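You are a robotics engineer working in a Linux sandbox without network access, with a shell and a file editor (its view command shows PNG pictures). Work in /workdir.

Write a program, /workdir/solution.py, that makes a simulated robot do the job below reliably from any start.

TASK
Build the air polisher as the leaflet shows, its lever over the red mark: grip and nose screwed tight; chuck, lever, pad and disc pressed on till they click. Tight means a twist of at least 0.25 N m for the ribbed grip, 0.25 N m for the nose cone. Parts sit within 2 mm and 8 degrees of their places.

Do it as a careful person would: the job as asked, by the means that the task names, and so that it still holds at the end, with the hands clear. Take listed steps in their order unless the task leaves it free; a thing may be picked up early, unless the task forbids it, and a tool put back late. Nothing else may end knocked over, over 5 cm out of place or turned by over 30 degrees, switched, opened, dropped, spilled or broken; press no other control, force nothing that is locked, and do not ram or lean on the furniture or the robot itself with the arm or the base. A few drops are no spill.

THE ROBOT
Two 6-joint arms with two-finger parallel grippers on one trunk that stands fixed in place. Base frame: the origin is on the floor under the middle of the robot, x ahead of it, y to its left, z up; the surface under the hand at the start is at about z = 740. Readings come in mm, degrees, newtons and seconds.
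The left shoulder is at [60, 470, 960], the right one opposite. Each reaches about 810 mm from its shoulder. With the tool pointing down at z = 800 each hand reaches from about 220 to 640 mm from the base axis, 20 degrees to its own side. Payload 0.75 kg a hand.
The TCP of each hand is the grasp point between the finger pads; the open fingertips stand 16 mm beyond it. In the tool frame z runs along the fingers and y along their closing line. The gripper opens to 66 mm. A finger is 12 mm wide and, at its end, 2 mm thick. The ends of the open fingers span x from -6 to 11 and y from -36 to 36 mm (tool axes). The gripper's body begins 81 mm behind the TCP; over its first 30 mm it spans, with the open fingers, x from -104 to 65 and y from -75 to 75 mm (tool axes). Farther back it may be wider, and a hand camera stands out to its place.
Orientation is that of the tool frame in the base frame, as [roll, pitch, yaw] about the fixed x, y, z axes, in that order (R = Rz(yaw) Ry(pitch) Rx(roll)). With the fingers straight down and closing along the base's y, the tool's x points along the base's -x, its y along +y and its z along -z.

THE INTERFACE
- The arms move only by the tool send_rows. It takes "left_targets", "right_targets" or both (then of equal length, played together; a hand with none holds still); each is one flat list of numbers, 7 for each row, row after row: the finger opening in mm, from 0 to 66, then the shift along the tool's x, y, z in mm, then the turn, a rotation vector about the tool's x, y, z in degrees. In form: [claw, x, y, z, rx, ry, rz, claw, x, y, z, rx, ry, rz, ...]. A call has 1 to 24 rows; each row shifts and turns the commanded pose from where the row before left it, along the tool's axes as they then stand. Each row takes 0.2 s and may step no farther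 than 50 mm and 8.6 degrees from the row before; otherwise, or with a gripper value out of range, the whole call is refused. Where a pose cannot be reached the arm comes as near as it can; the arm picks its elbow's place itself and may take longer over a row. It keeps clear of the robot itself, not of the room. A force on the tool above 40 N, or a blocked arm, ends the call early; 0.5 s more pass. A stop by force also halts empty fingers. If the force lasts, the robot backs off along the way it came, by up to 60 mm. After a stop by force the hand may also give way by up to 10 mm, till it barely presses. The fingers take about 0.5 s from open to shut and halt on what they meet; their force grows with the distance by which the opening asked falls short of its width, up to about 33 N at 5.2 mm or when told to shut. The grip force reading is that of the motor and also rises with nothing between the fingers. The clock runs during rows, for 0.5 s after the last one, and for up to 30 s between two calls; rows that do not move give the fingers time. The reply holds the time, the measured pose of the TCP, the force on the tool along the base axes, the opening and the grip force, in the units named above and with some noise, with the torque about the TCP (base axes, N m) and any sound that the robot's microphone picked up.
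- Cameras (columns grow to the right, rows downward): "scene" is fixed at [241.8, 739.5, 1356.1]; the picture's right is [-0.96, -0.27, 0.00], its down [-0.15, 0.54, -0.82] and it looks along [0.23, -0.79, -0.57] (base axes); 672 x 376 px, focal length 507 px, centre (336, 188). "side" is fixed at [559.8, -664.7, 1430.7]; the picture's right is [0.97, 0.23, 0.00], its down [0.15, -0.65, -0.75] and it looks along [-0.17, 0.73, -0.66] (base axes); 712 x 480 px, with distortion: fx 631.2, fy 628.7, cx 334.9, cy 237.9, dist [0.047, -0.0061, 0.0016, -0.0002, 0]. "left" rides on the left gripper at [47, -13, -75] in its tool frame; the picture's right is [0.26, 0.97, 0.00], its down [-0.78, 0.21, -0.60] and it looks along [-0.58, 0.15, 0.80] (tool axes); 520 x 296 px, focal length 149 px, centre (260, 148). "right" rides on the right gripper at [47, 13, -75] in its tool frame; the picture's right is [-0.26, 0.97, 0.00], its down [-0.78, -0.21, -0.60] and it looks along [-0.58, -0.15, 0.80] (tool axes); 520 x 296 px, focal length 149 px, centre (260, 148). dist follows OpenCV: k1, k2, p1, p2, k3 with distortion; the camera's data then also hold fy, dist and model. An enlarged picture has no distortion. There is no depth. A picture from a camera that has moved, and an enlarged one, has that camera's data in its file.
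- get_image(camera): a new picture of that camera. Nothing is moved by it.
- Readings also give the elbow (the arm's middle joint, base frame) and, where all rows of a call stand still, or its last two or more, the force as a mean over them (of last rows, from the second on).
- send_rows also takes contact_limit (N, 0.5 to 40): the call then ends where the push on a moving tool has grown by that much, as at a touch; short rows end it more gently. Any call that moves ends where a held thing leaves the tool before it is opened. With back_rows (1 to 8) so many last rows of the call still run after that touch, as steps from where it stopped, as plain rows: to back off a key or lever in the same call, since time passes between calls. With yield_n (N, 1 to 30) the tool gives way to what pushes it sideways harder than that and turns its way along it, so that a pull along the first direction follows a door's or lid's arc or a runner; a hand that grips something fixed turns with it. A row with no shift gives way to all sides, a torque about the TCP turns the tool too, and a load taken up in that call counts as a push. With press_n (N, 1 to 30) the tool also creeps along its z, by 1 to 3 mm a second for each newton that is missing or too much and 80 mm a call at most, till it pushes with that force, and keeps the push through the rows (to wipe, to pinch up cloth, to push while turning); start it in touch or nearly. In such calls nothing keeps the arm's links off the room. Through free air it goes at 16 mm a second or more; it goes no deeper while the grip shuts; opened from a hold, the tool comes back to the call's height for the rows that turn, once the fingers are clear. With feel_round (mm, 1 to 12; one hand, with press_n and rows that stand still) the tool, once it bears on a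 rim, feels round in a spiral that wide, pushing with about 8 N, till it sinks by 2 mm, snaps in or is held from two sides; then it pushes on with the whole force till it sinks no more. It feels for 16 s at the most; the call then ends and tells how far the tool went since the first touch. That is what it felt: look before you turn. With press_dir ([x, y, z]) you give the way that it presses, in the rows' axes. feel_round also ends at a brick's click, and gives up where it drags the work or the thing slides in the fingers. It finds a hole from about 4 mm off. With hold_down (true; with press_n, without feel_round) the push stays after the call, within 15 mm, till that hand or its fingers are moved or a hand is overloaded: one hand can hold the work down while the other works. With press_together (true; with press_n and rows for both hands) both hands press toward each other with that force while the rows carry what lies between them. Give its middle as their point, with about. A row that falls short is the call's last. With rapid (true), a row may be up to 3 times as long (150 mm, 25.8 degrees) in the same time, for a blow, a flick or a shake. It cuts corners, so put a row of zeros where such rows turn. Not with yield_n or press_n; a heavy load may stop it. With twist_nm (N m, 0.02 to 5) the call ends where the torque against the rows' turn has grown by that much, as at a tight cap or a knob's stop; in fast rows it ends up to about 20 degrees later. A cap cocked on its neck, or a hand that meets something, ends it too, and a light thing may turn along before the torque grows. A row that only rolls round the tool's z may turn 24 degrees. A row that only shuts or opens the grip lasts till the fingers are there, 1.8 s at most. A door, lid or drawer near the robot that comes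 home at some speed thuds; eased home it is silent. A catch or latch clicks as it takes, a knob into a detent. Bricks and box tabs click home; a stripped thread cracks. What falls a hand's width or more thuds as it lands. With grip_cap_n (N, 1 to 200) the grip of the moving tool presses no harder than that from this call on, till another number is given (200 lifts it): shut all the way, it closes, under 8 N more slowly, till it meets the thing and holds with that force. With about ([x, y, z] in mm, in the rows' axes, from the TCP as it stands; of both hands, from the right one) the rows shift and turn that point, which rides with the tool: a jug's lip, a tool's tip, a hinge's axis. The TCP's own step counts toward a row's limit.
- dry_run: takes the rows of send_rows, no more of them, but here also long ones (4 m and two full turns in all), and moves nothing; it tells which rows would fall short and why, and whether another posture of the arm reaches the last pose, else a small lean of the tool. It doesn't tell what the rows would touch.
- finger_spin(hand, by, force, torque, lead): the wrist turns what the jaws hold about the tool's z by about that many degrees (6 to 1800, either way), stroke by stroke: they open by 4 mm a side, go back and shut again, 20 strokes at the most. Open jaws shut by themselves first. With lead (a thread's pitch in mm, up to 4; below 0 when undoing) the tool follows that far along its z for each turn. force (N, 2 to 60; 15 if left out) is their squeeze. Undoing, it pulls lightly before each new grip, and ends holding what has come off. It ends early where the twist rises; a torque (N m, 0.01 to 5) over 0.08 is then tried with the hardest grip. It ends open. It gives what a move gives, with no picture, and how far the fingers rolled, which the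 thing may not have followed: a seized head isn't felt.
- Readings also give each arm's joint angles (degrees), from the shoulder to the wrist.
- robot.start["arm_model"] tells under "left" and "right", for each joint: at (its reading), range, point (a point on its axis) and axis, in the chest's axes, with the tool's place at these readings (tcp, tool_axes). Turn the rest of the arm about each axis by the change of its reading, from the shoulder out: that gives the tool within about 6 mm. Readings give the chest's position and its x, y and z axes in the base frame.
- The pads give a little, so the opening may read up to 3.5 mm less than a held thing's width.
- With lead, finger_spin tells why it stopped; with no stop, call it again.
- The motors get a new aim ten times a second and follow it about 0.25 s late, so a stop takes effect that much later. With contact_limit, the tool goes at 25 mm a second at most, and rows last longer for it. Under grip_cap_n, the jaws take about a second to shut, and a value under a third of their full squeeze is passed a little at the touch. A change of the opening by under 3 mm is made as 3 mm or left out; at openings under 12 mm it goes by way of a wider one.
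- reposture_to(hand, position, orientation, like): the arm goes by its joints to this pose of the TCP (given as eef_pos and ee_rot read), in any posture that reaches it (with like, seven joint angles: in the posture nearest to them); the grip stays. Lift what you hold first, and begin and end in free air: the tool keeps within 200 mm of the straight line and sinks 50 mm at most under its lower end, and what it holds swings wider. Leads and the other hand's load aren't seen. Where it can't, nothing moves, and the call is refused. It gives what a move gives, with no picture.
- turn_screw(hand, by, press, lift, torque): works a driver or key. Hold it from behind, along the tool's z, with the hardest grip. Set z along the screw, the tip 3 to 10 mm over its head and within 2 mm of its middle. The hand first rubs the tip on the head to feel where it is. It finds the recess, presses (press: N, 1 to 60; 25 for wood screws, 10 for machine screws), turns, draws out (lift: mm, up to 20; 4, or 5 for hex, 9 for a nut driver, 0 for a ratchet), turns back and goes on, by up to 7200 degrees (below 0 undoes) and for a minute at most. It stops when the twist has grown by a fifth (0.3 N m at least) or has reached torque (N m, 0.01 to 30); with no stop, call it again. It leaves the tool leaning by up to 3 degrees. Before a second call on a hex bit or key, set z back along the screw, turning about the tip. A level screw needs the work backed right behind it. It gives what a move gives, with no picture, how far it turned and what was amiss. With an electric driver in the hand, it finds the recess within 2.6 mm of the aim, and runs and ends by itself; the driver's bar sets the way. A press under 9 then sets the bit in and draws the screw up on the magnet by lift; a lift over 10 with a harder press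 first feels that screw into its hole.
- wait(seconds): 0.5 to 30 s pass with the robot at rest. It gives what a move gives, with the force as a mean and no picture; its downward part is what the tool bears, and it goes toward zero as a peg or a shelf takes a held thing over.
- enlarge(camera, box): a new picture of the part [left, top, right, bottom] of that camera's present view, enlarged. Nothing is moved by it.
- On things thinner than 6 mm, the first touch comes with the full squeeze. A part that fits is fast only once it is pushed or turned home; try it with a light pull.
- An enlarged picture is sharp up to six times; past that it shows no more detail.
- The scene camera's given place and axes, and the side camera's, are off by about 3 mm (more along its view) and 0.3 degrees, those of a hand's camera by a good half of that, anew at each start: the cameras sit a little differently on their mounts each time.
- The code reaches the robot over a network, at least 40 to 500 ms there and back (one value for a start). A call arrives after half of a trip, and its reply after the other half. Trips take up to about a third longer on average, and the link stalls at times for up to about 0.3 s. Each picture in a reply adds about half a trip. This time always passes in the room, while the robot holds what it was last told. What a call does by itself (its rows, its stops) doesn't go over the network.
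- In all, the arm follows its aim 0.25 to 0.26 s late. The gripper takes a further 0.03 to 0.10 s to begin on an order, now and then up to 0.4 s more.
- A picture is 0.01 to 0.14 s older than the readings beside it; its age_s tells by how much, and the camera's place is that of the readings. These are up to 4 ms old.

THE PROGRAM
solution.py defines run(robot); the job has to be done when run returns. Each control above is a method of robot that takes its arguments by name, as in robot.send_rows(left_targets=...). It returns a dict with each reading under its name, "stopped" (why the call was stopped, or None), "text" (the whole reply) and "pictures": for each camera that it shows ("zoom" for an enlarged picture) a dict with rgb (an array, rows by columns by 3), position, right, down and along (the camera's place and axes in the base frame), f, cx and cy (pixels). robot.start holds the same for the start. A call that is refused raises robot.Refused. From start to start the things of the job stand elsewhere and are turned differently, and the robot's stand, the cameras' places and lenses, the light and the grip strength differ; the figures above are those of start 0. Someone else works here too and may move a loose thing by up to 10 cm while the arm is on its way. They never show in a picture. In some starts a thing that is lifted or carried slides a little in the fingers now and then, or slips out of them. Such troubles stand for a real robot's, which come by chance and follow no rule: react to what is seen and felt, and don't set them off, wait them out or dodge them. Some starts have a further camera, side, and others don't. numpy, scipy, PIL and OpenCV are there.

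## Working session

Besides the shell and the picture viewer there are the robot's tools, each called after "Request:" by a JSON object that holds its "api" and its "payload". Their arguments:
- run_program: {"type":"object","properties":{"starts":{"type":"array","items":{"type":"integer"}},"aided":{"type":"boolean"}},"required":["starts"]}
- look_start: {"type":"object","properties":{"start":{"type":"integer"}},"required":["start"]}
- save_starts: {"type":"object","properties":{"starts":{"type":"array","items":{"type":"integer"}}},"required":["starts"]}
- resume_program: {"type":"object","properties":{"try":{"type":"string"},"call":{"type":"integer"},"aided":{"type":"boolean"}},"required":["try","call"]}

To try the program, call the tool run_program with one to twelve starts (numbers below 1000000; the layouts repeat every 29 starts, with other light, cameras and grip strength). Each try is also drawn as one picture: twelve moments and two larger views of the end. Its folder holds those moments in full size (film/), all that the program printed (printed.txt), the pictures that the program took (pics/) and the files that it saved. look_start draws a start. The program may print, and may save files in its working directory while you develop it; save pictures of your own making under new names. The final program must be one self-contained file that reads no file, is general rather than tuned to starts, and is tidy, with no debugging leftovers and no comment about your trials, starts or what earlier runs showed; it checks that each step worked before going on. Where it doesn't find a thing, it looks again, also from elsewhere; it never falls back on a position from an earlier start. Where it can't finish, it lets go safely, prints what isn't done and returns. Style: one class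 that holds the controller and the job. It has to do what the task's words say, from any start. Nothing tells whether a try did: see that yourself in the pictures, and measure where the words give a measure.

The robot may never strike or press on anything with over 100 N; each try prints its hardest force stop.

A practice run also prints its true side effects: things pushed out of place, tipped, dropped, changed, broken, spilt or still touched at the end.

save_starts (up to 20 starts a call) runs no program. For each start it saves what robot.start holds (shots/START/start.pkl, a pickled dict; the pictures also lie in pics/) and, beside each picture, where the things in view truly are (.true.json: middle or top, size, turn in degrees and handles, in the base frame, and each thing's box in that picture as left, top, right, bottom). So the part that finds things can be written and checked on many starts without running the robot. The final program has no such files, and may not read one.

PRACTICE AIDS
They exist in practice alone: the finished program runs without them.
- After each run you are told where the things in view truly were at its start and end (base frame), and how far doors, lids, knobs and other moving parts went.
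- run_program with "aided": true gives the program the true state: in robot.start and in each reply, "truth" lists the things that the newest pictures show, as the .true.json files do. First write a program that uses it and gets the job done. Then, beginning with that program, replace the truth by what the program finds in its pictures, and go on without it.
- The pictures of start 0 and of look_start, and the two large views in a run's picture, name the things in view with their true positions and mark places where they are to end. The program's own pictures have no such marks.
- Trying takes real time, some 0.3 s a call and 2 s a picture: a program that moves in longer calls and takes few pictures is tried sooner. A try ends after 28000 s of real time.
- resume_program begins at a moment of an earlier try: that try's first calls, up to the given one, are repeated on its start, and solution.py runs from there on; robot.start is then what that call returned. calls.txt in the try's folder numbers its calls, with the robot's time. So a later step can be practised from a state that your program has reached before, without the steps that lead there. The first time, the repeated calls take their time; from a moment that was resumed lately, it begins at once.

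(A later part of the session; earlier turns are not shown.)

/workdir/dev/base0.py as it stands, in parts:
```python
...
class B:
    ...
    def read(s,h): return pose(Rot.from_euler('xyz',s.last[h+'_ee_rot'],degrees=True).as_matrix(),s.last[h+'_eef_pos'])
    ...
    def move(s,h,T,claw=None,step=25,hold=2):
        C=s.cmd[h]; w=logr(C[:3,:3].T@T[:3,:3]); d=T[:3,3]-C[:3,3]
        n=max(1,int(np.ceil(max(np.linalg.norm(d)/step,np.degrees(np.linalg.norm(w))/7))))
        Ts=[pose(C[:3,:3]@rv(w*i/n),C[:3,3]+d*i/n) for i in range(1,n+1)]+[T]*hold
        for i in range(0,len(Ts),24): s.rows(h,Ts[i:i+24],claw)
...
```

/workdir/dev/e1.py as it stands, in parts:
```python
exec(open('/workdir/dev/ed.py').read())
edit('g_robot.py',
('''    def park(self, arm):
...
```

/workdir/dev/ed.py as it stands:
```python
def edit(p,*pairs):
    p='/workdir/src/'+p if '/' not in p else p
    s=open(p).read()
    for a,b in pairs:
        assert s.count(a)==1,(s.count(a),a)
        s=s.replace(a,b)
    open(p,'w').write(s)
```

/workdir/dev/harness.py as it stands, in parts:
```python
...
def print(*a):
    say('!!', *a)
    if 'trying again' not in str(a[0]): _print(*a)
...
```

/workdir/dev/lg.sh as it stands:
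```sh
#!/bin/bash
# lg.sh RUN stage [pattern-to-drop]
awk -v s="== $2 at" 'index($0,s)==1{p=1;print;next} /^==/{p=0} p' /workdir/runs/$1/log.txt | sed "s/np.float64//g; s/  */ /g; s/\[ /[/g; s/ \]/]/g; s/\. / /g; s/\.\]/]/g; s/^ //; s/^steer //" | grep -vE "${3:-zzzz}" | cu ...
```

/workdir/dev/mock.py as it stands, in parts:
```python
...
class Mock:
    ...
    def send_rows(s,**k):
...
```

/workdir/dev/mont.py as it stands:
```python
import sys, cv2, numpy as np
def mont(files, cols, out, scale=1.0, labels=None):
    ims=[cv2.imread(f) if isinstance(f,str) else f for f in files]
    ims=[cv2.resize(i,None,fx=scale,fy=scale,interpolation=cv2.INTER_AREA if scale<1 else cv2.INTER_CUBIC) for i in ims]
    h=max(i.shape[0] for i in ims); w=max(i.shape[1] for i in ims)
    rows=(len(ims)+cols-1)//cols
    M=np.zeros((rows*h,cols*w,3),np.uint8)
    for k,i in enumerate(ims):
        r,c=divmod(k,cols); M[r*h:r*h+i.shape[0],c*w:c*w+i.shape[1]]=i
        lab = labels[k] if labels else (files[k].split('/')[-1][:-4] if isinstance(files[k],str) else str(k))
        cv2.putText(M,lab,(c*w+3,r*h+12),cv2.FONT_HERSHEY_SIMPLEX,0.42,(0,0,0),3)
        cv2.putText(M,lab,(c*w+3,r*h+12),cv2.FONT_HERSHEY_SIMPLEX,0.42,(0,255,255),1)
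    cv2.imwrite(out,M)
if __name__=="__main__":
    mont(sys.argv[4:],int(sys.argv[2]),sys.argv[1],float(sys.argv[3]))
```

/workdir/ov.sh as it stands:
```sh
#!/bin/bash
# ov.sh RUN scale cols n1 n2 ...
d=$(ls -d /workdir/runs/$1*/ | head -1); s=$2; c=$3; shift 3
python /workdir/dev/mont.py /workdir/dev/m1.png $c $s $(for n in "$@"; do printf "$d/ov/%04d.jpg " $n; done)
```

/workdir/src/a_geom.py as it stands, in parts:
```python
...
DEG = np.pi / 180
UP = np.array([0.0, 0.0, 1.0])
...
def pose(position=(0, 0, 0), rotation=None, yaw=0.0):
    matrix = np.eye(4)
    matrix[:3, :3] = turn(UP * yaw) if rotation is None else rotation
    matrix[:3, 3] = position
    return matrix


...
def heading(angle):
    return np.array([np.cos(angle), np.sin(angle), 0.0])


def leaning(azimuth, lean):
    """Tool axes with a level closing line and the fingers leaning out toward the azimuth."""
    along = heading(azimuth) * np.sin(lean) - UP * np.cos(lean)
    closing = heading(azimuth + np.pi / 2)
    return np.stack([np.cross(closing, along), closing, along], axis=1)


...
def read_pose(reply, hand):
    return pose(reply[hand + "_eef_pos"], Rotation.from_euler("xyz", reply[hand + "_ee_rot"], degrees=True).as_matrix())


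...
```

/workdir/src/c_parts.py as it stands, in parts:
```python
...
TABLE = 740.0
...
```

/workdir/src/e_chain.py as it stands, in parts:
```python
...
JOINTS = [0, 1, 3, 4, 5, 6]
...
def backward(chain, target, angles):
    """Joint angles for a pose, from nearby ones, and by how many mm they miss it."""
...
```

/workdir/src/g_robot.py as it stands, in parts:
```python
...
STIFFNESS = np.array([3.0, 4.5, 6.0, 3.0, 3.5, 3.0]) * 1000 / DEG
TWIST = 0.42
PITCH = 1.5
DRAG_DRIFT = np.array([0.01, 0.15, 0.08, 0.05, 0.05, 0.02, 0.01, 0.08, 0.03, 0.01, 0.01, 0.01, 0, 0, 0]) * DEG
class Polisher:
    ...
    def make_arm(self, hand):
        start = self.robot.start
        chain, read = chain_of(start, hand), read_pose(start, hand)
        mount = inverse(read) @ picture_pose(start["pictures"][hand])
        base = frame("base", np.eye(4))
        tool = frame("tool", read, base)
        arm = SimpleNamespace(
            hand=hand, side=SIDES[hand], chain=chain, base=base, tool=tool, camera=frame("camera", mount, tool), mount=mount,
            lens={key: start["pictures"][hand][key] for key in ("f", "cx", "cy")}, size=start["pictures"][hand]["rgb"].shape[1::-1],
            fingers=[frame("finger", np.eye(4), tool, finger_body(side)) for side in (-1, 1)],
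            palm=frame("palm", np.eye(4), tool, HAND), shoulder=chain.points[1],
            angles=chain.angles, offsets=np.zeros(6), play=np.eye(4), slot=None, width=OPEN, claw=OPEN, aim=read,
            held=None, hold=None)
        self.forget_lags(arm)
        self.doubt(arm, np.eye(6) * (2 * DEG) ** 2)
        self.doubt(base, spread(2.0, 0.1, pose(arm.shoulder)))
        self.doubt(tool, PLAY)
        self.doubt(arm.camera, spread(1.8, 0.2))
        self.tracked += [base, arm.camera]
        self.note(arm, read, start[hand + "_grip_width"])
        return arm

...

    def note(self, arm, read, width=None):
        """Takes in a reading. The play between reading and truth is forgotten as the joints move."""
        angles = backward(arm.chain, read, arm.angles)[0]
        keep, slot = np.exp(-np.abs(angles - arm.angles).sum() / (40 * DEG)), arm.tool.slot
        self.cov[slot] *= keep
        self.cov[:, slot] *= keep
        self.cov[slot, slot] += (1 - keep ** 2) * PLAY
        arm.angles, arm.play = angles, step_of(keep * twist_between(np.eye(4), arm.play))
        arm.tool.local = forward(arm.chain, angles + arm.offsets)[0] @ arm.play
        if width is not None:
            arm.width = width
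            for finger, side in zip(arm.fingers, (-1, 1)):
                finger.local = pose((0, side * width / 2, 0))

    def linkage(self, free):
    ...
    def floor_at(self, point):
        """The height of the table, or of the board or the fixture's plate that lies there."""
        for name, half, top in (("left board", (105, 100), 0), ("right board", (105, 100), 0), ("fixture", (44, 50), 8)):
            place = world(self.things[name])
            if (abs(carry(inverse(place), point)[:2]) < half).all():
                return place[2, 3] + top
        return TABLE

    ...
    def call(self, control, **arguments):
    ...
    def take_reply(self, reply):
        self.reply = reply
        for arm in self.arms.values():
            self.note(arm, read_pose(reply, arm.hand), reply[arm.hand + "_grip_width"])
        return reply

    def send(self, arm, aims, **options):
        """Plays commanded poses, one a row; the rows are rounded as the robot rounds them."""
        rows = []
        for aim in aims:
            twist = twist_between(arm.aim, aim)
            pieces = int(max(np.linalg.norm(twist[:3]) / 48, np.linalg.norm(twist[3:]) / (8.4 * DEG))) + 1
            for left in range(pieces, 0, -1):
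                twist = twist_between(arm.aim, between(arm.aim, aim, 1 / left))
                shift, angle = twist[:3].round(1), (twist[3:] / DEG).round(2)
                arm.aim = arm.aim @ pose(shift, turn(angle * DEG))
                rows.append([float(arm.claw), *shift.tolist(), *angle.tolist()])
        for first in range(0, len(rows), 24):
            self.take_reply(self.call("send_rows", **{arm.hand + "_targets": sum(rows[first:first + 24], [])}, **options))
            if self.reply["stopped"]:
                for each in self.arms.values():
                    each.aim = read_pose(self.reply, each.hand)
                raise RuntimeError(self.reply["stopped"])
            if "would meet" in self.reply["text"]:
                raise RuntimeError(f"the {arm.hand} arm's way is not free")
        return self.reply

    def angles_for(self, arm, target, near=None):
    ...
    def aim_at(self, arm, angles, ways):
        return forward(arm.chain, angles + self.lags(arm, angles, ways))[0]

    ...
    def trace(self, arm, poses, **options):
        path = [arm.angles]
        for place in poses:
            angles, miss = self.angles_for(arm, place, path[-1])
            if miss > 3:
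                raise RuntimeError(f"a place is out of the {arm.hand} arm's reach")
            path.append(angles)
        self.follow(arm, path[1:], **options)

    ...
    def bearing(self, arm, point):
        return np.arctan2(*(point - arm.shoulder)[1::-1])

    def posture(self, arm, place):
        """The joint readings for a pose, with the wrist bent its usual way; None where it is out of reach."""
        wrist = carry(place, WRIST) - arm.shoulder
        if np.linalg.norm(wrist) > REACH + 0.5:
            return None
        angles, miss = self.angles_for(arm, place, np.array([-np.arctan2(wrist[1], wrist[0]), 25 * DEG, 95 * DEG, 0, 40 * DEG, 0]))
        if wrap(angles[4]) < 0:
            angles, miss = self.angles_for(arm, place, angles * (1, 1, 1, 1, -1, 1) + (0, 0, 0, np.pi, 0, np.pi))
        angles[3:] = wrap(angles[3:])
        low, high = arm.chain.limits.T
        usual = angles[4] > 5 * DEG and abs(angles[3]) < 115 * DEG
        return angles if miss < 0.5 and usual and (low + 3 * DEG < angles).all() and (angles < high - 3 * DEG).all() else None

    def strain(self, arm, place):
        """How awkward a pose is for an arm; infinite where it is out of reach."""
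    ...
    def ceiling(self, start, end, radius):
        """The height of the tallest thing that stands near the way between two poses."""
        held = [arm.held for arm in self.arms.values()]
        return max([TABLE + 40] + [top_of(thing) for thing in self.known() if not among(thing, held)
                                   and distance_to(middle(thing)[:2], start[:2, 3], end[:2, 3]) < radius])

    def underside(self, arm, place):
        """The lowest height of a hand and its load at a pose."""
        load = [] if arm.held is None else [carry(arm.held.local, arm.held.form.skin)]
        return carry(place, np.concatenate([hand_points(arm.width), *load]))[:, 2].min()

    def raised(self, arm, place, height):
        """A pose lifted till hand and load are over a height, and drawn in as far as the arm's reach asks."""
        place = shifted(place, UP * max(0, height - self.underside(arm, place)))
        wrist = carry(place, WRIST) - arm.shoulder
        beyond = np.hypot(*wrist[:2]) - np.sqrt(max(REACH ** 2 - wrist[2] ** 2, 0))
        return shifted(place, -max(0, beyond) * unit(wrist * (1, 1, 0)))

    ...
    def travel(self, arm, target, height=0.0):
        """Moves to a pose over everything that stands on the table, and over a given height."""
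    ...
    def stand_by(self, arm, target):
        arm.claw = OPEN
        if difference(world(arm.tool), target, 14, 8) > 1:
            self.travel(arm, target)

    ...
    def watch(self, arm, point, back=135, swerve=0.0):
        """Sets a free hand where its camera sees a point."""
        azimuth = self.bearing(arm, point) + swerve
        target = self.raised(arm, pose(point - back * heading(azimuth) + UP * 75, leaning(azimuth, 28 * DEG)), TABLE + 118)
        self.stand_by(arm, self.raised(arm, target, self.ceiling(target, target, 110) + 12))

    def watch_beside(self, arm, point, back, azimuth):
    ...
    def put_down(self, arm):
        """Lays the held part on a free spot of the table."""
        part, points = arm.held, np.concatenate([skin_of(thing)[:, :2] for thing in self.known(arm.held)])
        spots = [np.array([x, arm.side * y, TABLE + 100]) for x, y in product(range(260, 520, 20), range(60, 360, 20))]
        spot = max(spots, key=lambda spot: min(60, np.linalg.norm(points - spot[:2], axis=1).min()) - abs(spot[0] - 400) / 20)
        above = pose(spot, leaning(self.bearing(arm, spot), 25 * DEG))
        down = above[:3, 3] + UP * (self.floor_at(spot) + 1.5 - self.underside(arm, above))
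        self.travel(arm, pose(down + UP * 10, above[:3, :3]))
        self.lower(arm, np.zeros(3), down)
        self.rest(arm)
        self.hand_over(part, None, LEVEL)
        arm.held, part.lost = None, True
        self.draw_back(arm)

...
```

```bash
cd /workdir && dev/lg.sh 034_start4 "drop rotor" '^settle|^#[0-9]+ [lr] |^fit' 170 | sed -n 9,40p; dev/lg.sh 034_start4 "drop pad" '^settle|^#[0-9]+ [lr] |^fit|^guess' 200 | head -60; dev/lg.sh 034_start4 "drop lever" '^settle|^#[0-9]+ [lr] |^fit' 170 | sed -n 12,60p
```

```text
grip #1128 l 19.2 19.2
grip #1129 l 0.0 0.0
grip #1131 l 16.0 16.1
grip #1133 l 66.0 66.0
SEEK rotor [589 174 889]
travel #1134 l [502 223 923] off [1 -1 2] q [30 17 99 -3 40 0]
travel #1135 r [449 4 923] off [-1 1 -1] q [53 38 65 -5 51 -0]
refit left board+22 #1136L n=792 0.48 
refit left board+22 #1137R n=643 0.56 
guess rotor #1138L n=198 0.28 #1139R n=225 0.07 0 [6] at [710 136 757] tilt 86 yaw 168
guess rotor #1140L n=217 0.29 #1141R n=224 0.07 0 [12] at [704 138 760] tilt 93 yaw 177
guess rotor #1142L n=140 0.49 #1143R n=115 0.05 0 [35] at [679 151 754] tilt 83 yaw 33
guess rotor #1144L n=199 0.27 #1145R n=226 0.06 0 [3] at [712 135 755] tilt 87 yaw 170
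guess rotor #1146L n=207 0.06 #1147R n=160 0.28 0 [2] at [720 135 762] tilt 77 yaw -158
guess rotor #1148L n=212 0.11 #1149R n=206 0.30 0 [22] at [709 133 754] tilt 98 yaw -164
guess rotor #1150L n=222 0.11 #1151R n=221 0.26 0 [15] at [711 166 750] tilt 113 yaw -158
guess rotor #1152L n=215 0.05 #1153R n=198 0.25 0 [0] at [700 128 763] tilt 90 yaw -166
guess rotor #1154L n=162 0.03 #1155R n=167 0.00 0 [-44, -48, -49, -52, -48] at [589 174 793] tilt 10 yaw 10
guess rotor #1156L n=194 0.09 #1157R n=200 0.01 2 [-43, -39, -38, -44, -44] at [589 174 849] tilt 10 yaw 10
guess rotor #1158L n=223 0.08 #1159R n=228 0.05 2 [-45, -44, -39] at [589 174 889] tilt 10 yaw 10
travel #1160 r [300 -210 980] off [-1 -2 -2] q [61 -9 120 -28 56 60]
travel #1161 l [489 172 923] off [-0 -1 2] q [42 23 90 -27 52 55]
travel #1162 r [449 4 923] off [1 2 1] q [53 38 65 -5 51 1]
refit left board+22 #1163L n=611 0.43 
refit left board+22 #1164R n=642 0.56 
guess rotor #1165L n=197 0.27 #1166R n=212 0.06 0 [5] at [708 135 758] tilt 89 yaw 180
guess rotor #1167L n=180 0.31 #1168R n=220 0.07 0 [11] at [698 136 765] tilt 88 yaw 178
guess rotor #1169L n=132 0.11 #1170R n=107 0.04 0 [-16] at [696 167 754] tilt 102 yaw 18
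guess rotor #1171L n=203 0.06 #1172R n=200 0.29 0 [9] at [716 135 755] tilt 91 yaw -159
guess rotor #1173L n=197 0.07 #1174R n=199 0.28 0 [10] at [714 133 756] tilt 90 yaw -159
guess rotor #1175L n=229 0.28 #1176R n=223 0.12 0 [22] at [706 135 769] tilt 119 yaw 171
guess rotor #1177L n=232 0.06 #1178R n=223 0.26 0 [4] at [711 166 750] tilt 114 yaw -159
== drop pad at call 111
hold right cost 3.2 lean 40 az 0 world-lean 40 at [0 0 17] spot [3.5 0 12.5] room 20 2s
travel #113 r [604 -164 819] off [-0 0 -2] q [31 44 81 -4 18 -1]
refit pad #114R n=102 0.58 
refit pad #116R n=196 0.57 
grip #121 r 0.0 41.5
grip #125 r 50.5 50.5
grip #126 r 0.0 0.0
grip #128 r 16.0 16.1
grip #130 r 66.0 66.0
SEEK pad [608 -162 837]
#131 left hand out of reach, approached as far as the arm can: row 2 (row 2: the arm can't take that pose from this posture; short by 7.0 mm and 1.0 degrees)
#132 left hand out of reach, approached as far as the arm can: row 1 (row 1: the arm can't take that pose from this posture; short by 6.0 mm and 2.0 degrees)
travel #132 l [300 210 980] off [131 112 -169] q [22 15 134 -70 2 67]
travel #133 r [521 -211 923] off [1 -1 -1] q [31 21 94 -4 39 -1]
#134 left hand out of reach, approached as far as the arm can: row 1 (row 1: the arm can't take that pose from this posture; short by 9.0 mm and 1.0 degrees)
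#135 left hand out of reach, approached as far as the arm can: row 5 (row 5: joint 4 at its end (1 is at the shoulder); short by 11.0 mm and 1.0 degrees) | stopped in row 6 (left hand): the force on t
!! pad: stopped in row 6 (left hand): the force on the tool passed its limit at 42 N (the readings are from after the stop); the commanded pose is now the measured one; trying again
SEEK pad [608 -162 837]
#139 left hand out of reach, approached as far as the arm can: row 2 (row 2: the arm can't take that pose from this posture; short by 5.0 mm and 2.0 degrees)
travel #139 l [300 210 980] off [127 106 -145] q [24 10 135 -18 4 14]
#140 left hand out of reach, approached as far as the arm can: row 1 (row 1: the arm can't take that pose from this posture; short by 6.0 mm and 1.0 degrees)
travel #141 l [464 4 923] off [-47 179 -45] q [39 12 119 2 19 -2]
refit left board+22 #142R n=791 0.55 
refit left board+22 #143L n=353 0.56 
travel #167 l [300 210 980] off [-111 116 11] q [71 -53 150 -28 62 81]
FOUND [605.5 -152.3 764.8] tilt 48 44s
hold right cost 13.2 lean 40 az -40 world-lean 26 at [0 0 17] spot [3.4 0 14.2] room 20 1s
travel #169 r [596 -139 847] off [0 0 1] q [40 53 49 -26 62 -40]
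refit pad #170R n=113 0.58 
refit pad #172R n=221 0.56 
grip #178 r 0.0 41.4
#180 left hand out of reach, approached as far as the arm can: row 7 (row 7: the arm would meet the robot's body; short by 7.0 mm and 1.0 degrees)
!! pad: the left arm's way is not free; trying again
#181 left hand out of reach, approached as far as the arm can: row 1 (row 1: the arm would meet the robot's body; short by 5.0 mm and 0.0 degrees)
!! pad: the left arm's way is not free; trying again
travel #184 l [308 240 980] off [-1 4 -3] q [53 -13 125 -24 56 53]
travel #186 r [376 -65 932] off [-0 -1 -3] q [54 14 106 -6 21 2]
refit pad #187R n=152 0.36 #188L n=156 0.25 ('WIDE', [14, 14, 14, 35]) 
SLID [-1.96 -0.07 0.13] [-0.55 2.06 0.45]
HELD [0.58 -0.21 -1.68] [-1.5 -1.68 -2.56]
RESULT pad:ok3
travel #190 r [400 -60 796] off [1 -1 1] q [52 35 95 -5 26 1]
grip #194 r 55.4 55.5
grip #196 r 66.0 66.0
SEEK pad [403 -60 757]
travel #197 l [300 210 980] off [-0 1 -3] q [58 -9 120 -25 57 59]
travel #199 r [339 -136 923] off [0 1 -1] q [52 6 116 -5 32 1]
travel #200 l [284 125 923] off [2 2 -2] q [57 1 122 -3 32 1]
refit left board+22 #201R n=960 0.60 
refit left board+22 #202L n=694 0.53 
travel #221 l [300 210 980] off [1 -0 -3] q [58 -9 120 -26 57 59]
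FOUND [412.1 -60.7 751.8] tilt 53 38s
grip #240 r 66.0 65.8
SEEK lever [524 -56 915]
travel #241 r [449 -123 923] off [-0 -0 -1] q [44 20 95 -5 38 1]
travel #242 l [378 109 923] off [0 2 -1] q [49 13 106 -3 37 0]
refit left board+22 #243R n=1002 0.58 
refit left board+22 #244L n=819 0.50 
guess lever #245R n=132 0.20 #246L n=69 0.01 0 [-2] at [576 -137 758] tilt 84 yaw 132
guess lever #247R n=120 0.49 #248L n=66 0.32 0 [52] at [563 -143 763] tilt 91 yaw 42
guess lever #247R n=111 0.53 #248L n=54 0.31 0 [50, 9] at [563 -143 762] tilt 92 yaw 42
guess lever #249R n=96 0.38 #250L n=55 0.14 0 [21] at [564 -143 761] tilt 92 yaw 37
guess lever #249R n=98 0.37 #250L n=55 0.14 0 [21, 10] at [564 -143 761] tilt 92 yaw 41
guess lever #251R n=137 0.12 #252L n=66 0.04 0 [-11] at [578 -140 758] tilt 84 yaw -54
guess lever #253R n=116 0.52 #254L n=57 0.29 0 [50] at [564 -143 762] tilt 92 yaw 41
guess lever #253R n=112 0.53 #254L n=55 0.30 0 [50, 8] at [564 -143 762] tilt 92 yaw 42
guess lever #255R n=15 0.00 #256L n=63 0.43 0 [15] at [503 39 742] tilt 84 yaw 22
guess lever #257R n=27 0.72 #258L n=63 0.41 0 [31] at [467 -3 739] tilt 82 yaw 106
guess lever #257R n=23 0.73 #258L n=62 0.37 0 [27, 14] at [467 -3 739] tilt 82 yaw 107
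guess lever #259R n=15 0.00 #260L n=57 0.43 0 [13] at [505 39 742] tilt 84 yaw 157
guess lever #261R n=87 0.01 #262L n=95 0.00 0 [-25, -27, -28, -27, -29] at [524 -56 779] tilt 6 yaw 29
guess lever #263R n=104 0.04 #264L n=112 0.01 2 [-29, -30, -27, -31, -30] at [524 -56 835] tilt 6 yaw 29
guess lever #265R n=123 0.28 #266L n=125 0.00 4 [-27, -28, -29, -27, -2] at [522 -55 896] tilt 18 yaw 30
guess lever #267R n=131 0.35 #268L n=134 0.00 2 [6, 5, 6] at [524 -59 909] tilt 16 yaw 30
travel #269 l [300 210 980] off [1 -0 1] q [58 -9 120 -25 57 58]
FOUND [564.1 -143.2 762.3] tilt 92 44s
!! lever: the lever is out of reach; trying again
SEEK lever [564 -143 762]
travel #272 r [480 -198 923] off [-1 -0 2] q [35 16 101 -4 37 0]
travel #273 l [424 27 923] off [0 5 -9] q [51 29 81 -3 46 0]
refit left board+22 #274R n=956 0.55 
refit left board+22 #275L n=674 0.54 
guess lever #276R n=146 0.50 #277L n=116 0.12 0 [47] at [698 -146 747] tilt 94 yaw 31
guess lever #278R n=146 0.45 #279L n=115 0.43 0 [75] at [704 -134 751] tilt 90 yaw 28
guess lever #278R n=195 0.46 #279L n=111 0.36 0 [82, 80] at [702 -135 753] tilt 89 yaw 38
guess lever #280R n=138 0.19 #281L n=89 0.05 0 [-4] at [575 -133 758] tilt 84 yaw 132
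guess lever #282R n=145 0.49 #283L n=123 0.07 0 [39] at [698 -120 747] tilt 93 yaw 31
guess lever #284R n=147 0.46 #285L n=116 0.44 0 [79] at [707 -137 749] tilt 86 yaw 150
guess lever #284R n=146 0.48 #285L n=116 0.45 0 [82, 81] at [707 -137 749] tilt 86 yaw 150
guess lever #286R n=145 0.41 #287L n=116 0.41 0 [67] at [707 -109 749] tilt 92 yaw 3
guess lever #286R n=145 0.41 #287L n=115 0.42 0 [67, 28] at [707 -109 749] tilt 92 yaw 2
guess lever #288R n=111 0.48 #289L n=112 0.43 0 [67] at [702 -176 752] tilt 89 yaw -31
guess lever #288R n=127 0.49 #289L n=113 0.39 0 [70, 62] at [701 -176 754] tilt 88 yaw -38
guess lever #290R n=152 0.48 #291L n=108 0.27 0 [62] at [701 -147 744] tilt 95 yaw -28
guess lever #290R n=197 0.37 #291L n=108 0.27 0 [56, 42] at [701 -147 744] tilt 95 yaw -29
guess lever #292R n=104 0.55 #293L n=82 0.39 2 [0, 60, 61] at [563 -143 763] tilt 91 yaw 42
guess lever #292R n=102 0.56 #293L n=68 0.41 0 [59, 21] at [563 -143 762] tilt 92 yaw 43
travel #294 l [300 210 980] off [-0 1 -3] q [58 -9 121 -25 57 58]
FOUND [701.7 -135 753.4] tilt 89 35s
!! lever: the lever is out of reach; trying again
SEEK lever [702 -135 753]
```

```bash
cd /workdir && ./ov.sh 034_start4 0.6 2 274 275 284 285 292 293 1136 1137
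```

```text
(no output)
```

View /workdir/dev/m1.png

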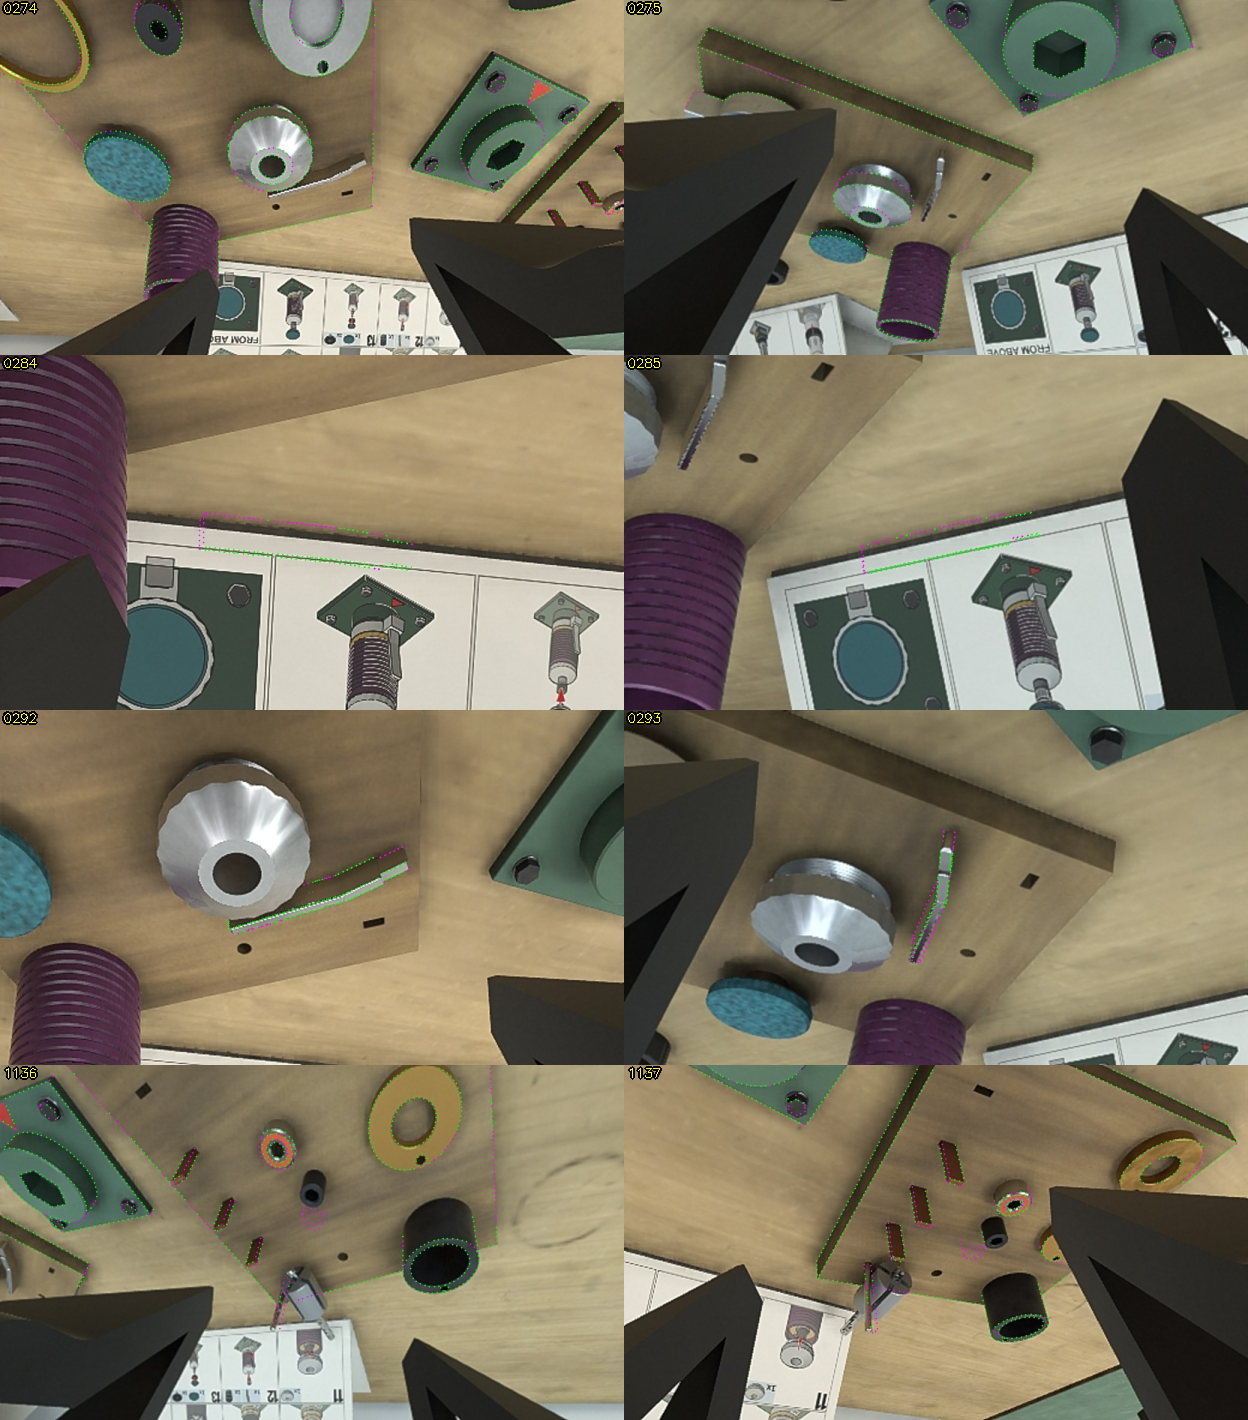

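```bash
cd /workdir && cat > solution.py <<'E'
def run(robot):
    def show(t, r):
        print(t, r['left_eef_pos'], r['left_ee_rot'], r['left_joint angles'], '|', [l[:150] for l in r['text'].split('\n') if not l.startswith(('time', 'left_', 'right_', 'chest', 'truth', 'stops so far', 'left joints', 'right joints'))])
    show('start', robot.start)
    r = robot.reposture_to(hand='left', position=[420, 300, 1000], orientation=[180, -25, 170], like=[30, 10, 0, 100, 0, 45, 0]); show('rep', r)
    r = robot.send_rows(left_targets=[66, 0, 0, 0, 0, 0, 0]); show('still', r)
    r = robot.send_rows(left_targets=[66, -36, 0, 17, 0, 0, 0] * 12); show('out', r)
    r = robot.send_rows(left_targets=[66, 36, 0, -17, 0, 0, 0] * 2); show('back2', r)
    r = robot.send_rows(left_targets=[66, 36, 0, -17, 0, 0, 0] * 10); show('back10', r)
    r = robot.reposture_to(hand='left', position=[420, 300, 1000], orientation=[180, -25, 170], like=[30, 10, 0, 100, 170, -45, 170]); show('flip', r)
    r = robot.reposture_to(hand='left', position=[420, 300, 1000], orientation=[180, -25, 170], like=[30, 10, 0, 100, 0, 45, 0]); show('unflip', r)
    r = robot.reposture_to(hand='left', position=r['left_eef_pos'], orientation=r['left_ee_rot'], like=r['left_joint angles']); show('same', r)
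    r = robot.enlarge(camera='left', box=[100, 50, 300, 150]); print(r.keys())
E
sed -n 1,60p dev/fall.py; sed -n 1,40p dev/off.py
```

```text
exec(open('/workdir/dev/off.py').read())
names=sys.argv[1].split(','); rng=np.random.default_rng(1); N=int(sys.argv[2])
for name in names:
    name=name.replace('_',' '); plan=STEPS[name]
    for ri,rest in enumerate(resting_poses(layout(0).things[name].form,plan.flat,layout(0).things[name].kind in EVEN)):
        out=[]; t0=time.time()
        for k in range(N):
            job=layout(int(rng.integers(20)))
            for n in STEPS:
                prep(job,n)
                if n==name: break
                seat(job,n)
            part=job.things[name]; home=world(part)[:3,3]
            for _ in range(100):
                c=home+rng.uniform(0,0.6)*(np.array([495,0,0])-home)+rng.normal(0,35,3); c[2]=job.floor_at(c)
                P=pose(c,yaw=rng.uniform(0,6.3))@rest@pose(yaw=0 if plan.flat or name=='tail' and tilt_of(rest)<3 and tilt_of(rest)>0.1 else rng.uniform(0,6.3))
                sk=carry(P,part.form.skin); pts=np.concatenate([skin_of(t) for t in job.known(part)]); pts=pts[pts[:,2]>c[2]+1]
                if np.linalg.norm(sk[::3,None,:2]-pts[None,::2,:2],axis=2).min()>6 and len({job.floor_at(p) for p in sk[::10]})==1: break
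            job.hand_over(part,None,LEVEL,P)
            try:
                h=job.choose_hold(plan); o=h.arm.hand[0]+('%.0f'%h.cost if not h.passing else 'P%.0f'%job.meeting(h,h.grasp).cost)
            except RuntimeError as e:
                hs=[h for arm in job.arms.values() for h in job.off_floor(spare_holds(plan,arm,P[2,:3]),P)]
                h2=[h for h in hs if hand_gap(carry(inverse(h.grasp), part.form.skin), h.width + 6) > 1]
                h3=[h for h in h2 if job.strain(h.arm,P@h.grasp)<np.inf]
                pts=pts[pts[:,2]>c[2]+2]; g=[clearance(P@h.grasp,h.opening,pts) for h in h3]; g2=[clearance(P@h.grasp,h.width+7,pts) for h in h3]
                o='X(%d %d %d gap %.0f/%.0f at %d,%d)'%(len(hs),len(h2),len(h3),max(g+[-99]),max(g2+[-99]),*c[:2])
            out.append(o)
        print(name,round(tilt_of(rest)/DEG),' '.join(out),'%.0fs'%((time.time()-t0)/N),flush=True)
import glob,pickle,json,sys,time
exec(''.join(open(f).read() for f in sorted(glob.glob('/workdir/src/[a-g]_*.py'))))
np.set_printoptions(precision=0,suppress=True,linewidth=300)
def layout(s):
    st=pickle.load(open(f'/workdir/shots/{s}/start.pkl','rb'))
    T={}
    for f in glob.glob(f'/workdir/shots/{s}/pics/*.true.json'):
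        for t in json.load(open(f))['things']: T[t['name']]=t
    job=Polisher(SimpleNamespace(start=st))
    lv=spread(1,1)
    for hand,(n,k) in dict(left=('rotor','rotor'),right=('nose cone','nose')).items():
        yaw=(T[n]['yaw']+90)*DEG; c=np.array([*T[n]['centre'][:2],756.])-pose(yaw=yaw)[:3,:3]@np.array([*BOARDS[hand][k][1:3],0])
        b=job.add(hand+' board','board',pose(c,yaw=yaw),None,lv)
        for name,(kind,x,y,z,yw) in BOARDS[hand].items(): job.add(name,kind,pose((x,y,z),yaw=yw*DEG),b,lv)
    job.add('fixture','fixture',pose((495.,0,740)),None,lv)
    return job
def seat(job,name):
    plan=STEPS[name]; job.hand_over(job.things[name],job.things[plan.base],spread(1,1),job.seat_of(plan))
def prep(job,name):
    if 'vane' in name:
        r=job.things['rotor']; job.hand_over(r,r.parent,spread(1,1),pose(world(r)[:3,3],yaw=-yaw_of(STEPS[name].seat)))
```

Request:
{"api": "run_program", "payload": {"starts": [0]}}

```text
start 0: the program ran to its end; ended at 10 s after 9 calls; force stops 0; side effects: none; picture: runs/035_start0/film.png
truly, at the start (base frame, mm): tail head middle [341.0, -118.0, 771.0], turned -94.0 degrees; exhaust ring middle [328.0, -257.0, 760.0], turned -94.0 degrees; locating pin middle [533.0, 113.0, 779.0], turned -92.0 degrees; ball bearing middle [381.0, 175.0, 762.0], turned -92.0 degrees; end plate middle [385.0, 249.0, 760.0], turned -92.0 degrees; ball bearing middle [434.0, 174.0, 762.0], turned -92.0 degrees; end plate middle [459.0, 247.0, 760.0], turned -92.0 degrees; motor cylinder middle [535.0, 245.0, 776.0], turned -92.0 degrees; rotor middle [530.0, 171.0, 796.0], turned -92.0 degrees; vane middle [379.0, 117.0, 765.0], turned -92.0 degrees; vane middle [415.0, 116.0, 765.0], turned -92.0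 degrees; vane middle [451.0, 115.0, 765.0], turned -92.0 degrees; vane middle [487.0, 114.0, 765.0], turned -92.0 degrees; shaft spacer middle [480.0, 172.0, 764.0], turned -92.0 degrees; ribbed grip middle [480.0, -263.0, 794.0], turned -94.0 degrees; nose cone middle [422.0, -163.0, 771.0], turned -94.0 degrees
truly, at the end (base frame, mm): tail head middle [341.0, -118.0, 771.0], turned -94.0 degrees; exhaust ring middle [328.0, -257.0, 760.0], turned -94.0 degrees; locating pin middle [533.0, 113.0, 779.0], turned -92.0 degrees; ball bearing middle [381.0, 175.0, 762.0], turned -92.0 degrees; end plate middle [385.0, 249.0, 760.0], turned -92.0 degrees; ball bearing middle [434.0, 174.0, 762.0], turned -92.0 degrees; end plate middle [459.0, 247.0, 760.0], turned -92.0 degrees; motor cylinder middle [535.0, 245.0, 776.0], turned -92.0 degrees; rotor middle [530.0, 171.0, 796.0], turned -92.0 degrees; vane middle [379.0, 117.0, 765.0], turned -92.0 degrees; vane middle [415.0, 116.0, 765.0], turned -92.0 degrees; vane middle [451.0, 115.0, 765.0], turned -92.0 degrees; vane middle [487.0, 114.0, 765.0], turned -92.0 degrees; shaft spacer middle [480.0, 172.0, 764.0], turned -92.0 degrees; ribbed grip middle [480.0, -263.0, 794.0], turned -94.0 degrees; nose cone middle [422.0, -163.0, 771.0], turned -94.0 degrees
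start [375.9, 183.5, 1009.5] [179.5, -0.5, 179.9] [42.2, 13.9, 0.0, 81.3, 0.0, 85.4, 42.1] | []
rep [418.1, 300.0, 995.4] [179.6, -25.5, 170.3] [22.8, 25.2, 0.0, 70.6, 5.5, 109.1, 13.6] | []
still [418.2, 300.1, 995.4] [179.6, -25.6, 170.3] [22.7, 25.2, 0.0, 70.6, 5.5, 109.2, 13.6] | []
out [540.3, 278.5, 835.1] [179.8, -25.8, 170.2] [20.1, 70.6, 0.0, 17.2, 4.8, 117.6, 11.4] | ['left hand out of reach, approached as far as the arm can: row 6 (row 6: joint 2 at its end (1 is at the shoulder); short by 41.0 mm and 0.0 degrees)']
back2 [489.6, 290.1, 883.2] [179.3, -27.7, 170.3] [20.8, 47.9, 0.0, 53.0, 4.6, 106.4, 11.1] | []
back10 [302.5, 321.0, 1129.8] [179.2, -26.6, 170.5] [26.8, 2.9, 0.0, 77.3, 8.5, 125.4, 20.3] | ['left hand out of reach, approached as far as the arm can: row 8 (row 8: joint 5 at its end (1 is at the shoulder); short by 11.0 mm and 0.0 degrees)']
flip [416.1, 300.8, 996.9] [179.7, -26.0, 170.1] [22.7, 25.0, 0.0, 70.7, 5.7, 109.6, 13.4] | []
unflip [416.7, 300.5, 996.4] [179.8, -25.9, 170.1] [22.7, 25.2, 0.0, 70.6, 5.6, 109.6, 13.4] | []
same [417.3, 300.4, 994.9] [179.7, -25.9, 170.1] [22.7, 25.3, 0.0, 70.6, 5.6, 109.4, 13.4] | []
dict_keys(['stopped', 'text', '2.60 times; it has an f, cx and cy of its own', 'pictures'])
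```

```bash
cd /workdir && grep -h "out of reach, app" runs/03[0-3]_start*/log.txt | sed 's/.*(row [0-9]*: //' | cut -c1-120 | sort | uniq -c | sort -rn | head -30; grep -h "travel #" runs/033_start*/log.txt | python -c "
import sys,re,numpy as np
q=[];o=[]
for l in sys.stdin:
    m=re.findall(r'\[([^\]]*)\]',l); q.append(list(map(float,m[2].split()))); o.append(np.linalg.norm(list(map(float,m[1].split()))))
q=np.array(q);o=np.array(o);print(len(q),np.sort(q[:,4])[:60],np.sort(o)[-30:].round())
print(np.sort(q[:,2])[-20:])"
```

```text
      1 the arm would meet the other arm; short by 6.0 mm and 1.0 degrees)
      1 the arm would meet the other arm; short by 4.0 mm and 1.0 degrees)
      1 the arm would meet the other arm; short by 17.0 mm and 3.0 degrees)
520 [18. 19. 19. 19. 19. 19. 19. 19. 19. 20. 20. 20. 20. 20. 20. 21. 21. 21.
 21. 21. 21. 21. 22. 22. 22. 22. 23. 23. 23. 23. 23. 23. 24. 24. 24. 24.
 24. 25. 25. 25. 25. 25. 25. 26. 26. 26. 26. 26. 27. 27. 27. 27. 27. 28.
 28. 28. 28. 28. 28. 28.] [  5.   5.   5.   5.   5.   5.   5.   5.   5.   5.   5.   5.   5.   5.
   6.   6.   6.   6.   6.   6.   6.   6.   6.   7.   7.   8.   9.  14.
  61. 113.]
[121. 121. 122. 123. 123. 124. 124. 125. 125. 126. 127. 127. 128. 130.
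 131. 134. 136. 136. 137. 140.]
```

```bash
cd /workdir && cp -r src dev/src_034 && python - <<'E'
exec(open('dev/ed.py').read())
edit('g_robot.py',
('''    def note(self, arm, read, width=None):
        """Takes in a reading. The play between reading and truth is forgotten as the joints move."""
        angles = backward(arm.chain, read, arm.angles)[0]
''','''    def note(self, arm, read, reply=None):
        """Takes in a reading. The play between reading and truth is forgotten as the joints move."""
        rough = arm.angles if reply is None else np.array(reply[arm.hand + "_joint angles"])[JOINTS] * DEG
        angles = backward(arm.chain, read, rough)[0]
'''),
('''        if width is not None:
            arm.width = width
            for finger, side in zip(arm.fingers, (-1, 1)):
                finger.local = pose((0, side * width / 2, 0))
''','''        if reply is not None:
            arm.width = reply[arm.hand + "_grip_width"]
            for finger, side in zip(arm.fingers, (-1, 1)):
                finger.local = pose((0, side * arm.width / 2, 0))
'''),
('self.note(arm, read, start[hand + "_grip_width"])','self.note(arm, read, start)'),
('self.note(arm, read_pose(reply, arm.hand), reply[arm.hand + "_grip_width"])','self.note(arm, read_pose(reply, arm.hand), reply)'),
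('''            if "would meet" in self.reply["text"]:
                raise RuntimeError(f"the {arm.hand} arm's way is not free")
        return self.reply
''','''            if "out of reach" in self.reply["text"]:
                self.restate(arm)
                raise RuntimeError(f"the {arm.hand} arm cannot go that way")
        return self.reply

    def restate(self, arm):
        """Commands the present pose outright, since rows that fall short leave the command unknown."""
        arm.aim = self.aim_at(arm, arm.angles, 0)
        angles = Rotation.from_matrix(arm.aim[:3, :3]).as_euler("xyz", degrees=True)
        self.take_reply(self.call("reposture_to", hand=arm.hand, position=arm.aim[:3, 3].tolist(), orientation=angles.tolist(),
                                  like=self.reply[arm.hand + "_joint angles"]))
'''),
('''            if miss > 3:
                raise''','''            if miss > 3 or angles[4] < min(LEAST_BEND - 5 * DEG, arm.angles[4] - DEG):
                raise'''),
('usual = angles[4] > 5 * DEG and','usual = angles[4] > LEAST_BEND and'),
('TWIST = 0.42\n','LEAST_BEND = 14 * DEG\nTWIST = 0.42\n'),
('''        target = self.raised(arm, pose(point - back * heading(azimuth) + UP * 75, leaning(azimuth, 28 * DEG)), TABLE + 118)
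        self.stand_by(arm, self.raised(arm, target, self.ceiling(target, target, 110) + 12))
''','''        for lean in (28, 14, 0, -14):
            target = self.raised(arm, pose(point - back * heading(azimuth) + UP * 75, leaning(azimuth, lean * DEG)), TABLE + 118)
            target = self.raised(arm, target, self.ceiling(target, target, 110) + 12)
            if self.posture(arm, target) is not None:
                break
        self.stand_by(arm, target)
'''),
('''        spots = [np.array([x, arm.side * y, TABLE + 100]) for x, y in product(range(260, 520, 20), range(60, 360, 20))]
        spot = max(spots, key=lambda spot: min(60, np.linalg.norm(points - spot[:2], axis=1).min()) - abs(spot[0] - 400) / 20)
        above = pose(spot, leaning(self.bearing(arm, spot), 25 * DEG))
        down = above[:3, 3] + UP * (self.floor_at(spot) + 1.5 - self.underside(arm, above))
        self.travel(arm, pose(down + UP * 10, above[:3, :3]))
''','''        spots = [np.array([x, arm.side * y, TABLE + 10]) for x, y in product(range(260, 560, 20), range(40, 360, 20))]
        places = [pose(spot, leaning(self.bearing(arm, spot), 25 * DEG)) for spot in spots]
        place = max(places, key=lambda at: min(60, np.linalg.norm(points - at[:2, 3], axis=1).min()) - 9 * self.strain(arm, at))
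        down = place[:3, 3] + UP * (self.floor_at(place[:3, 3]) + 1.5 - self.underside(arm, place))
        self.travel(arm, pose(down + UP * 10, place[:3, :3]))
'''),
)
E
cat dev/reach.py; (timeout 1500 python dev/reach.py > dev/reach.out 2>&1 &)
```

```text
exec(open('/workdir/dev/off.py').read())
job=layout(0); rng=np.random.default_rng(0); bad=0; t0=time.time()
for arm in job.arms.values():
    for k in range(150):
        q=np.array([arm.side*rng.uniform(0,70),rng.uniform(0,50),rng.uniform(50,110),rng.uniform(-165,165),rng.uniform(10,115),rng.uniform(-165,165)])*DEG
        P=forward(arm.chain,q)[0]
        if np.linalg.norm(carry(P,WRIST)-arm.shoulder)>REACH: continue
        a=job.posture(arm,P); bad+= a is None or abs(a-q).max()>0.01
print('ik bad',bad,(time.time()-t0)/300, arm.chain.limits.T/DEG)
for s in range(int(sys.argv[1]),20,int(sys.argv[2])):
    job=layout(s); out=[]; t0=time.time()
    for name,plan in STEPS.items():
        prep(job,name)
        try:
            h=job.choose_hold(plan); arm=h.arm; lean=180-tilt_of(h.grasp)/DEG
            o='%s %s%d'%(name,arm.hand[0],round(lean))+(' PASS' if h.passing else '')+(' z%d'%h.held_at[2] if h.held_at[2]!=plan.held_at[2] else '')
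            if plan.screwed: a,b=job.stroke_of(arm,plan,lean*DEG); o+=' stroke %d'%round((a-b)/DEG)
            if h.cost>9 or plan.screwed or name not in BOARDS[arm.hand] or h.passing or ' z' in o: out.append(o+' (%.0f)'%h.cost)
        except RuntimeError as e: out.append(str(e).upper())
        seat(job,name)
    print(s,round(time.time()-t0),'; '.join(out))
```

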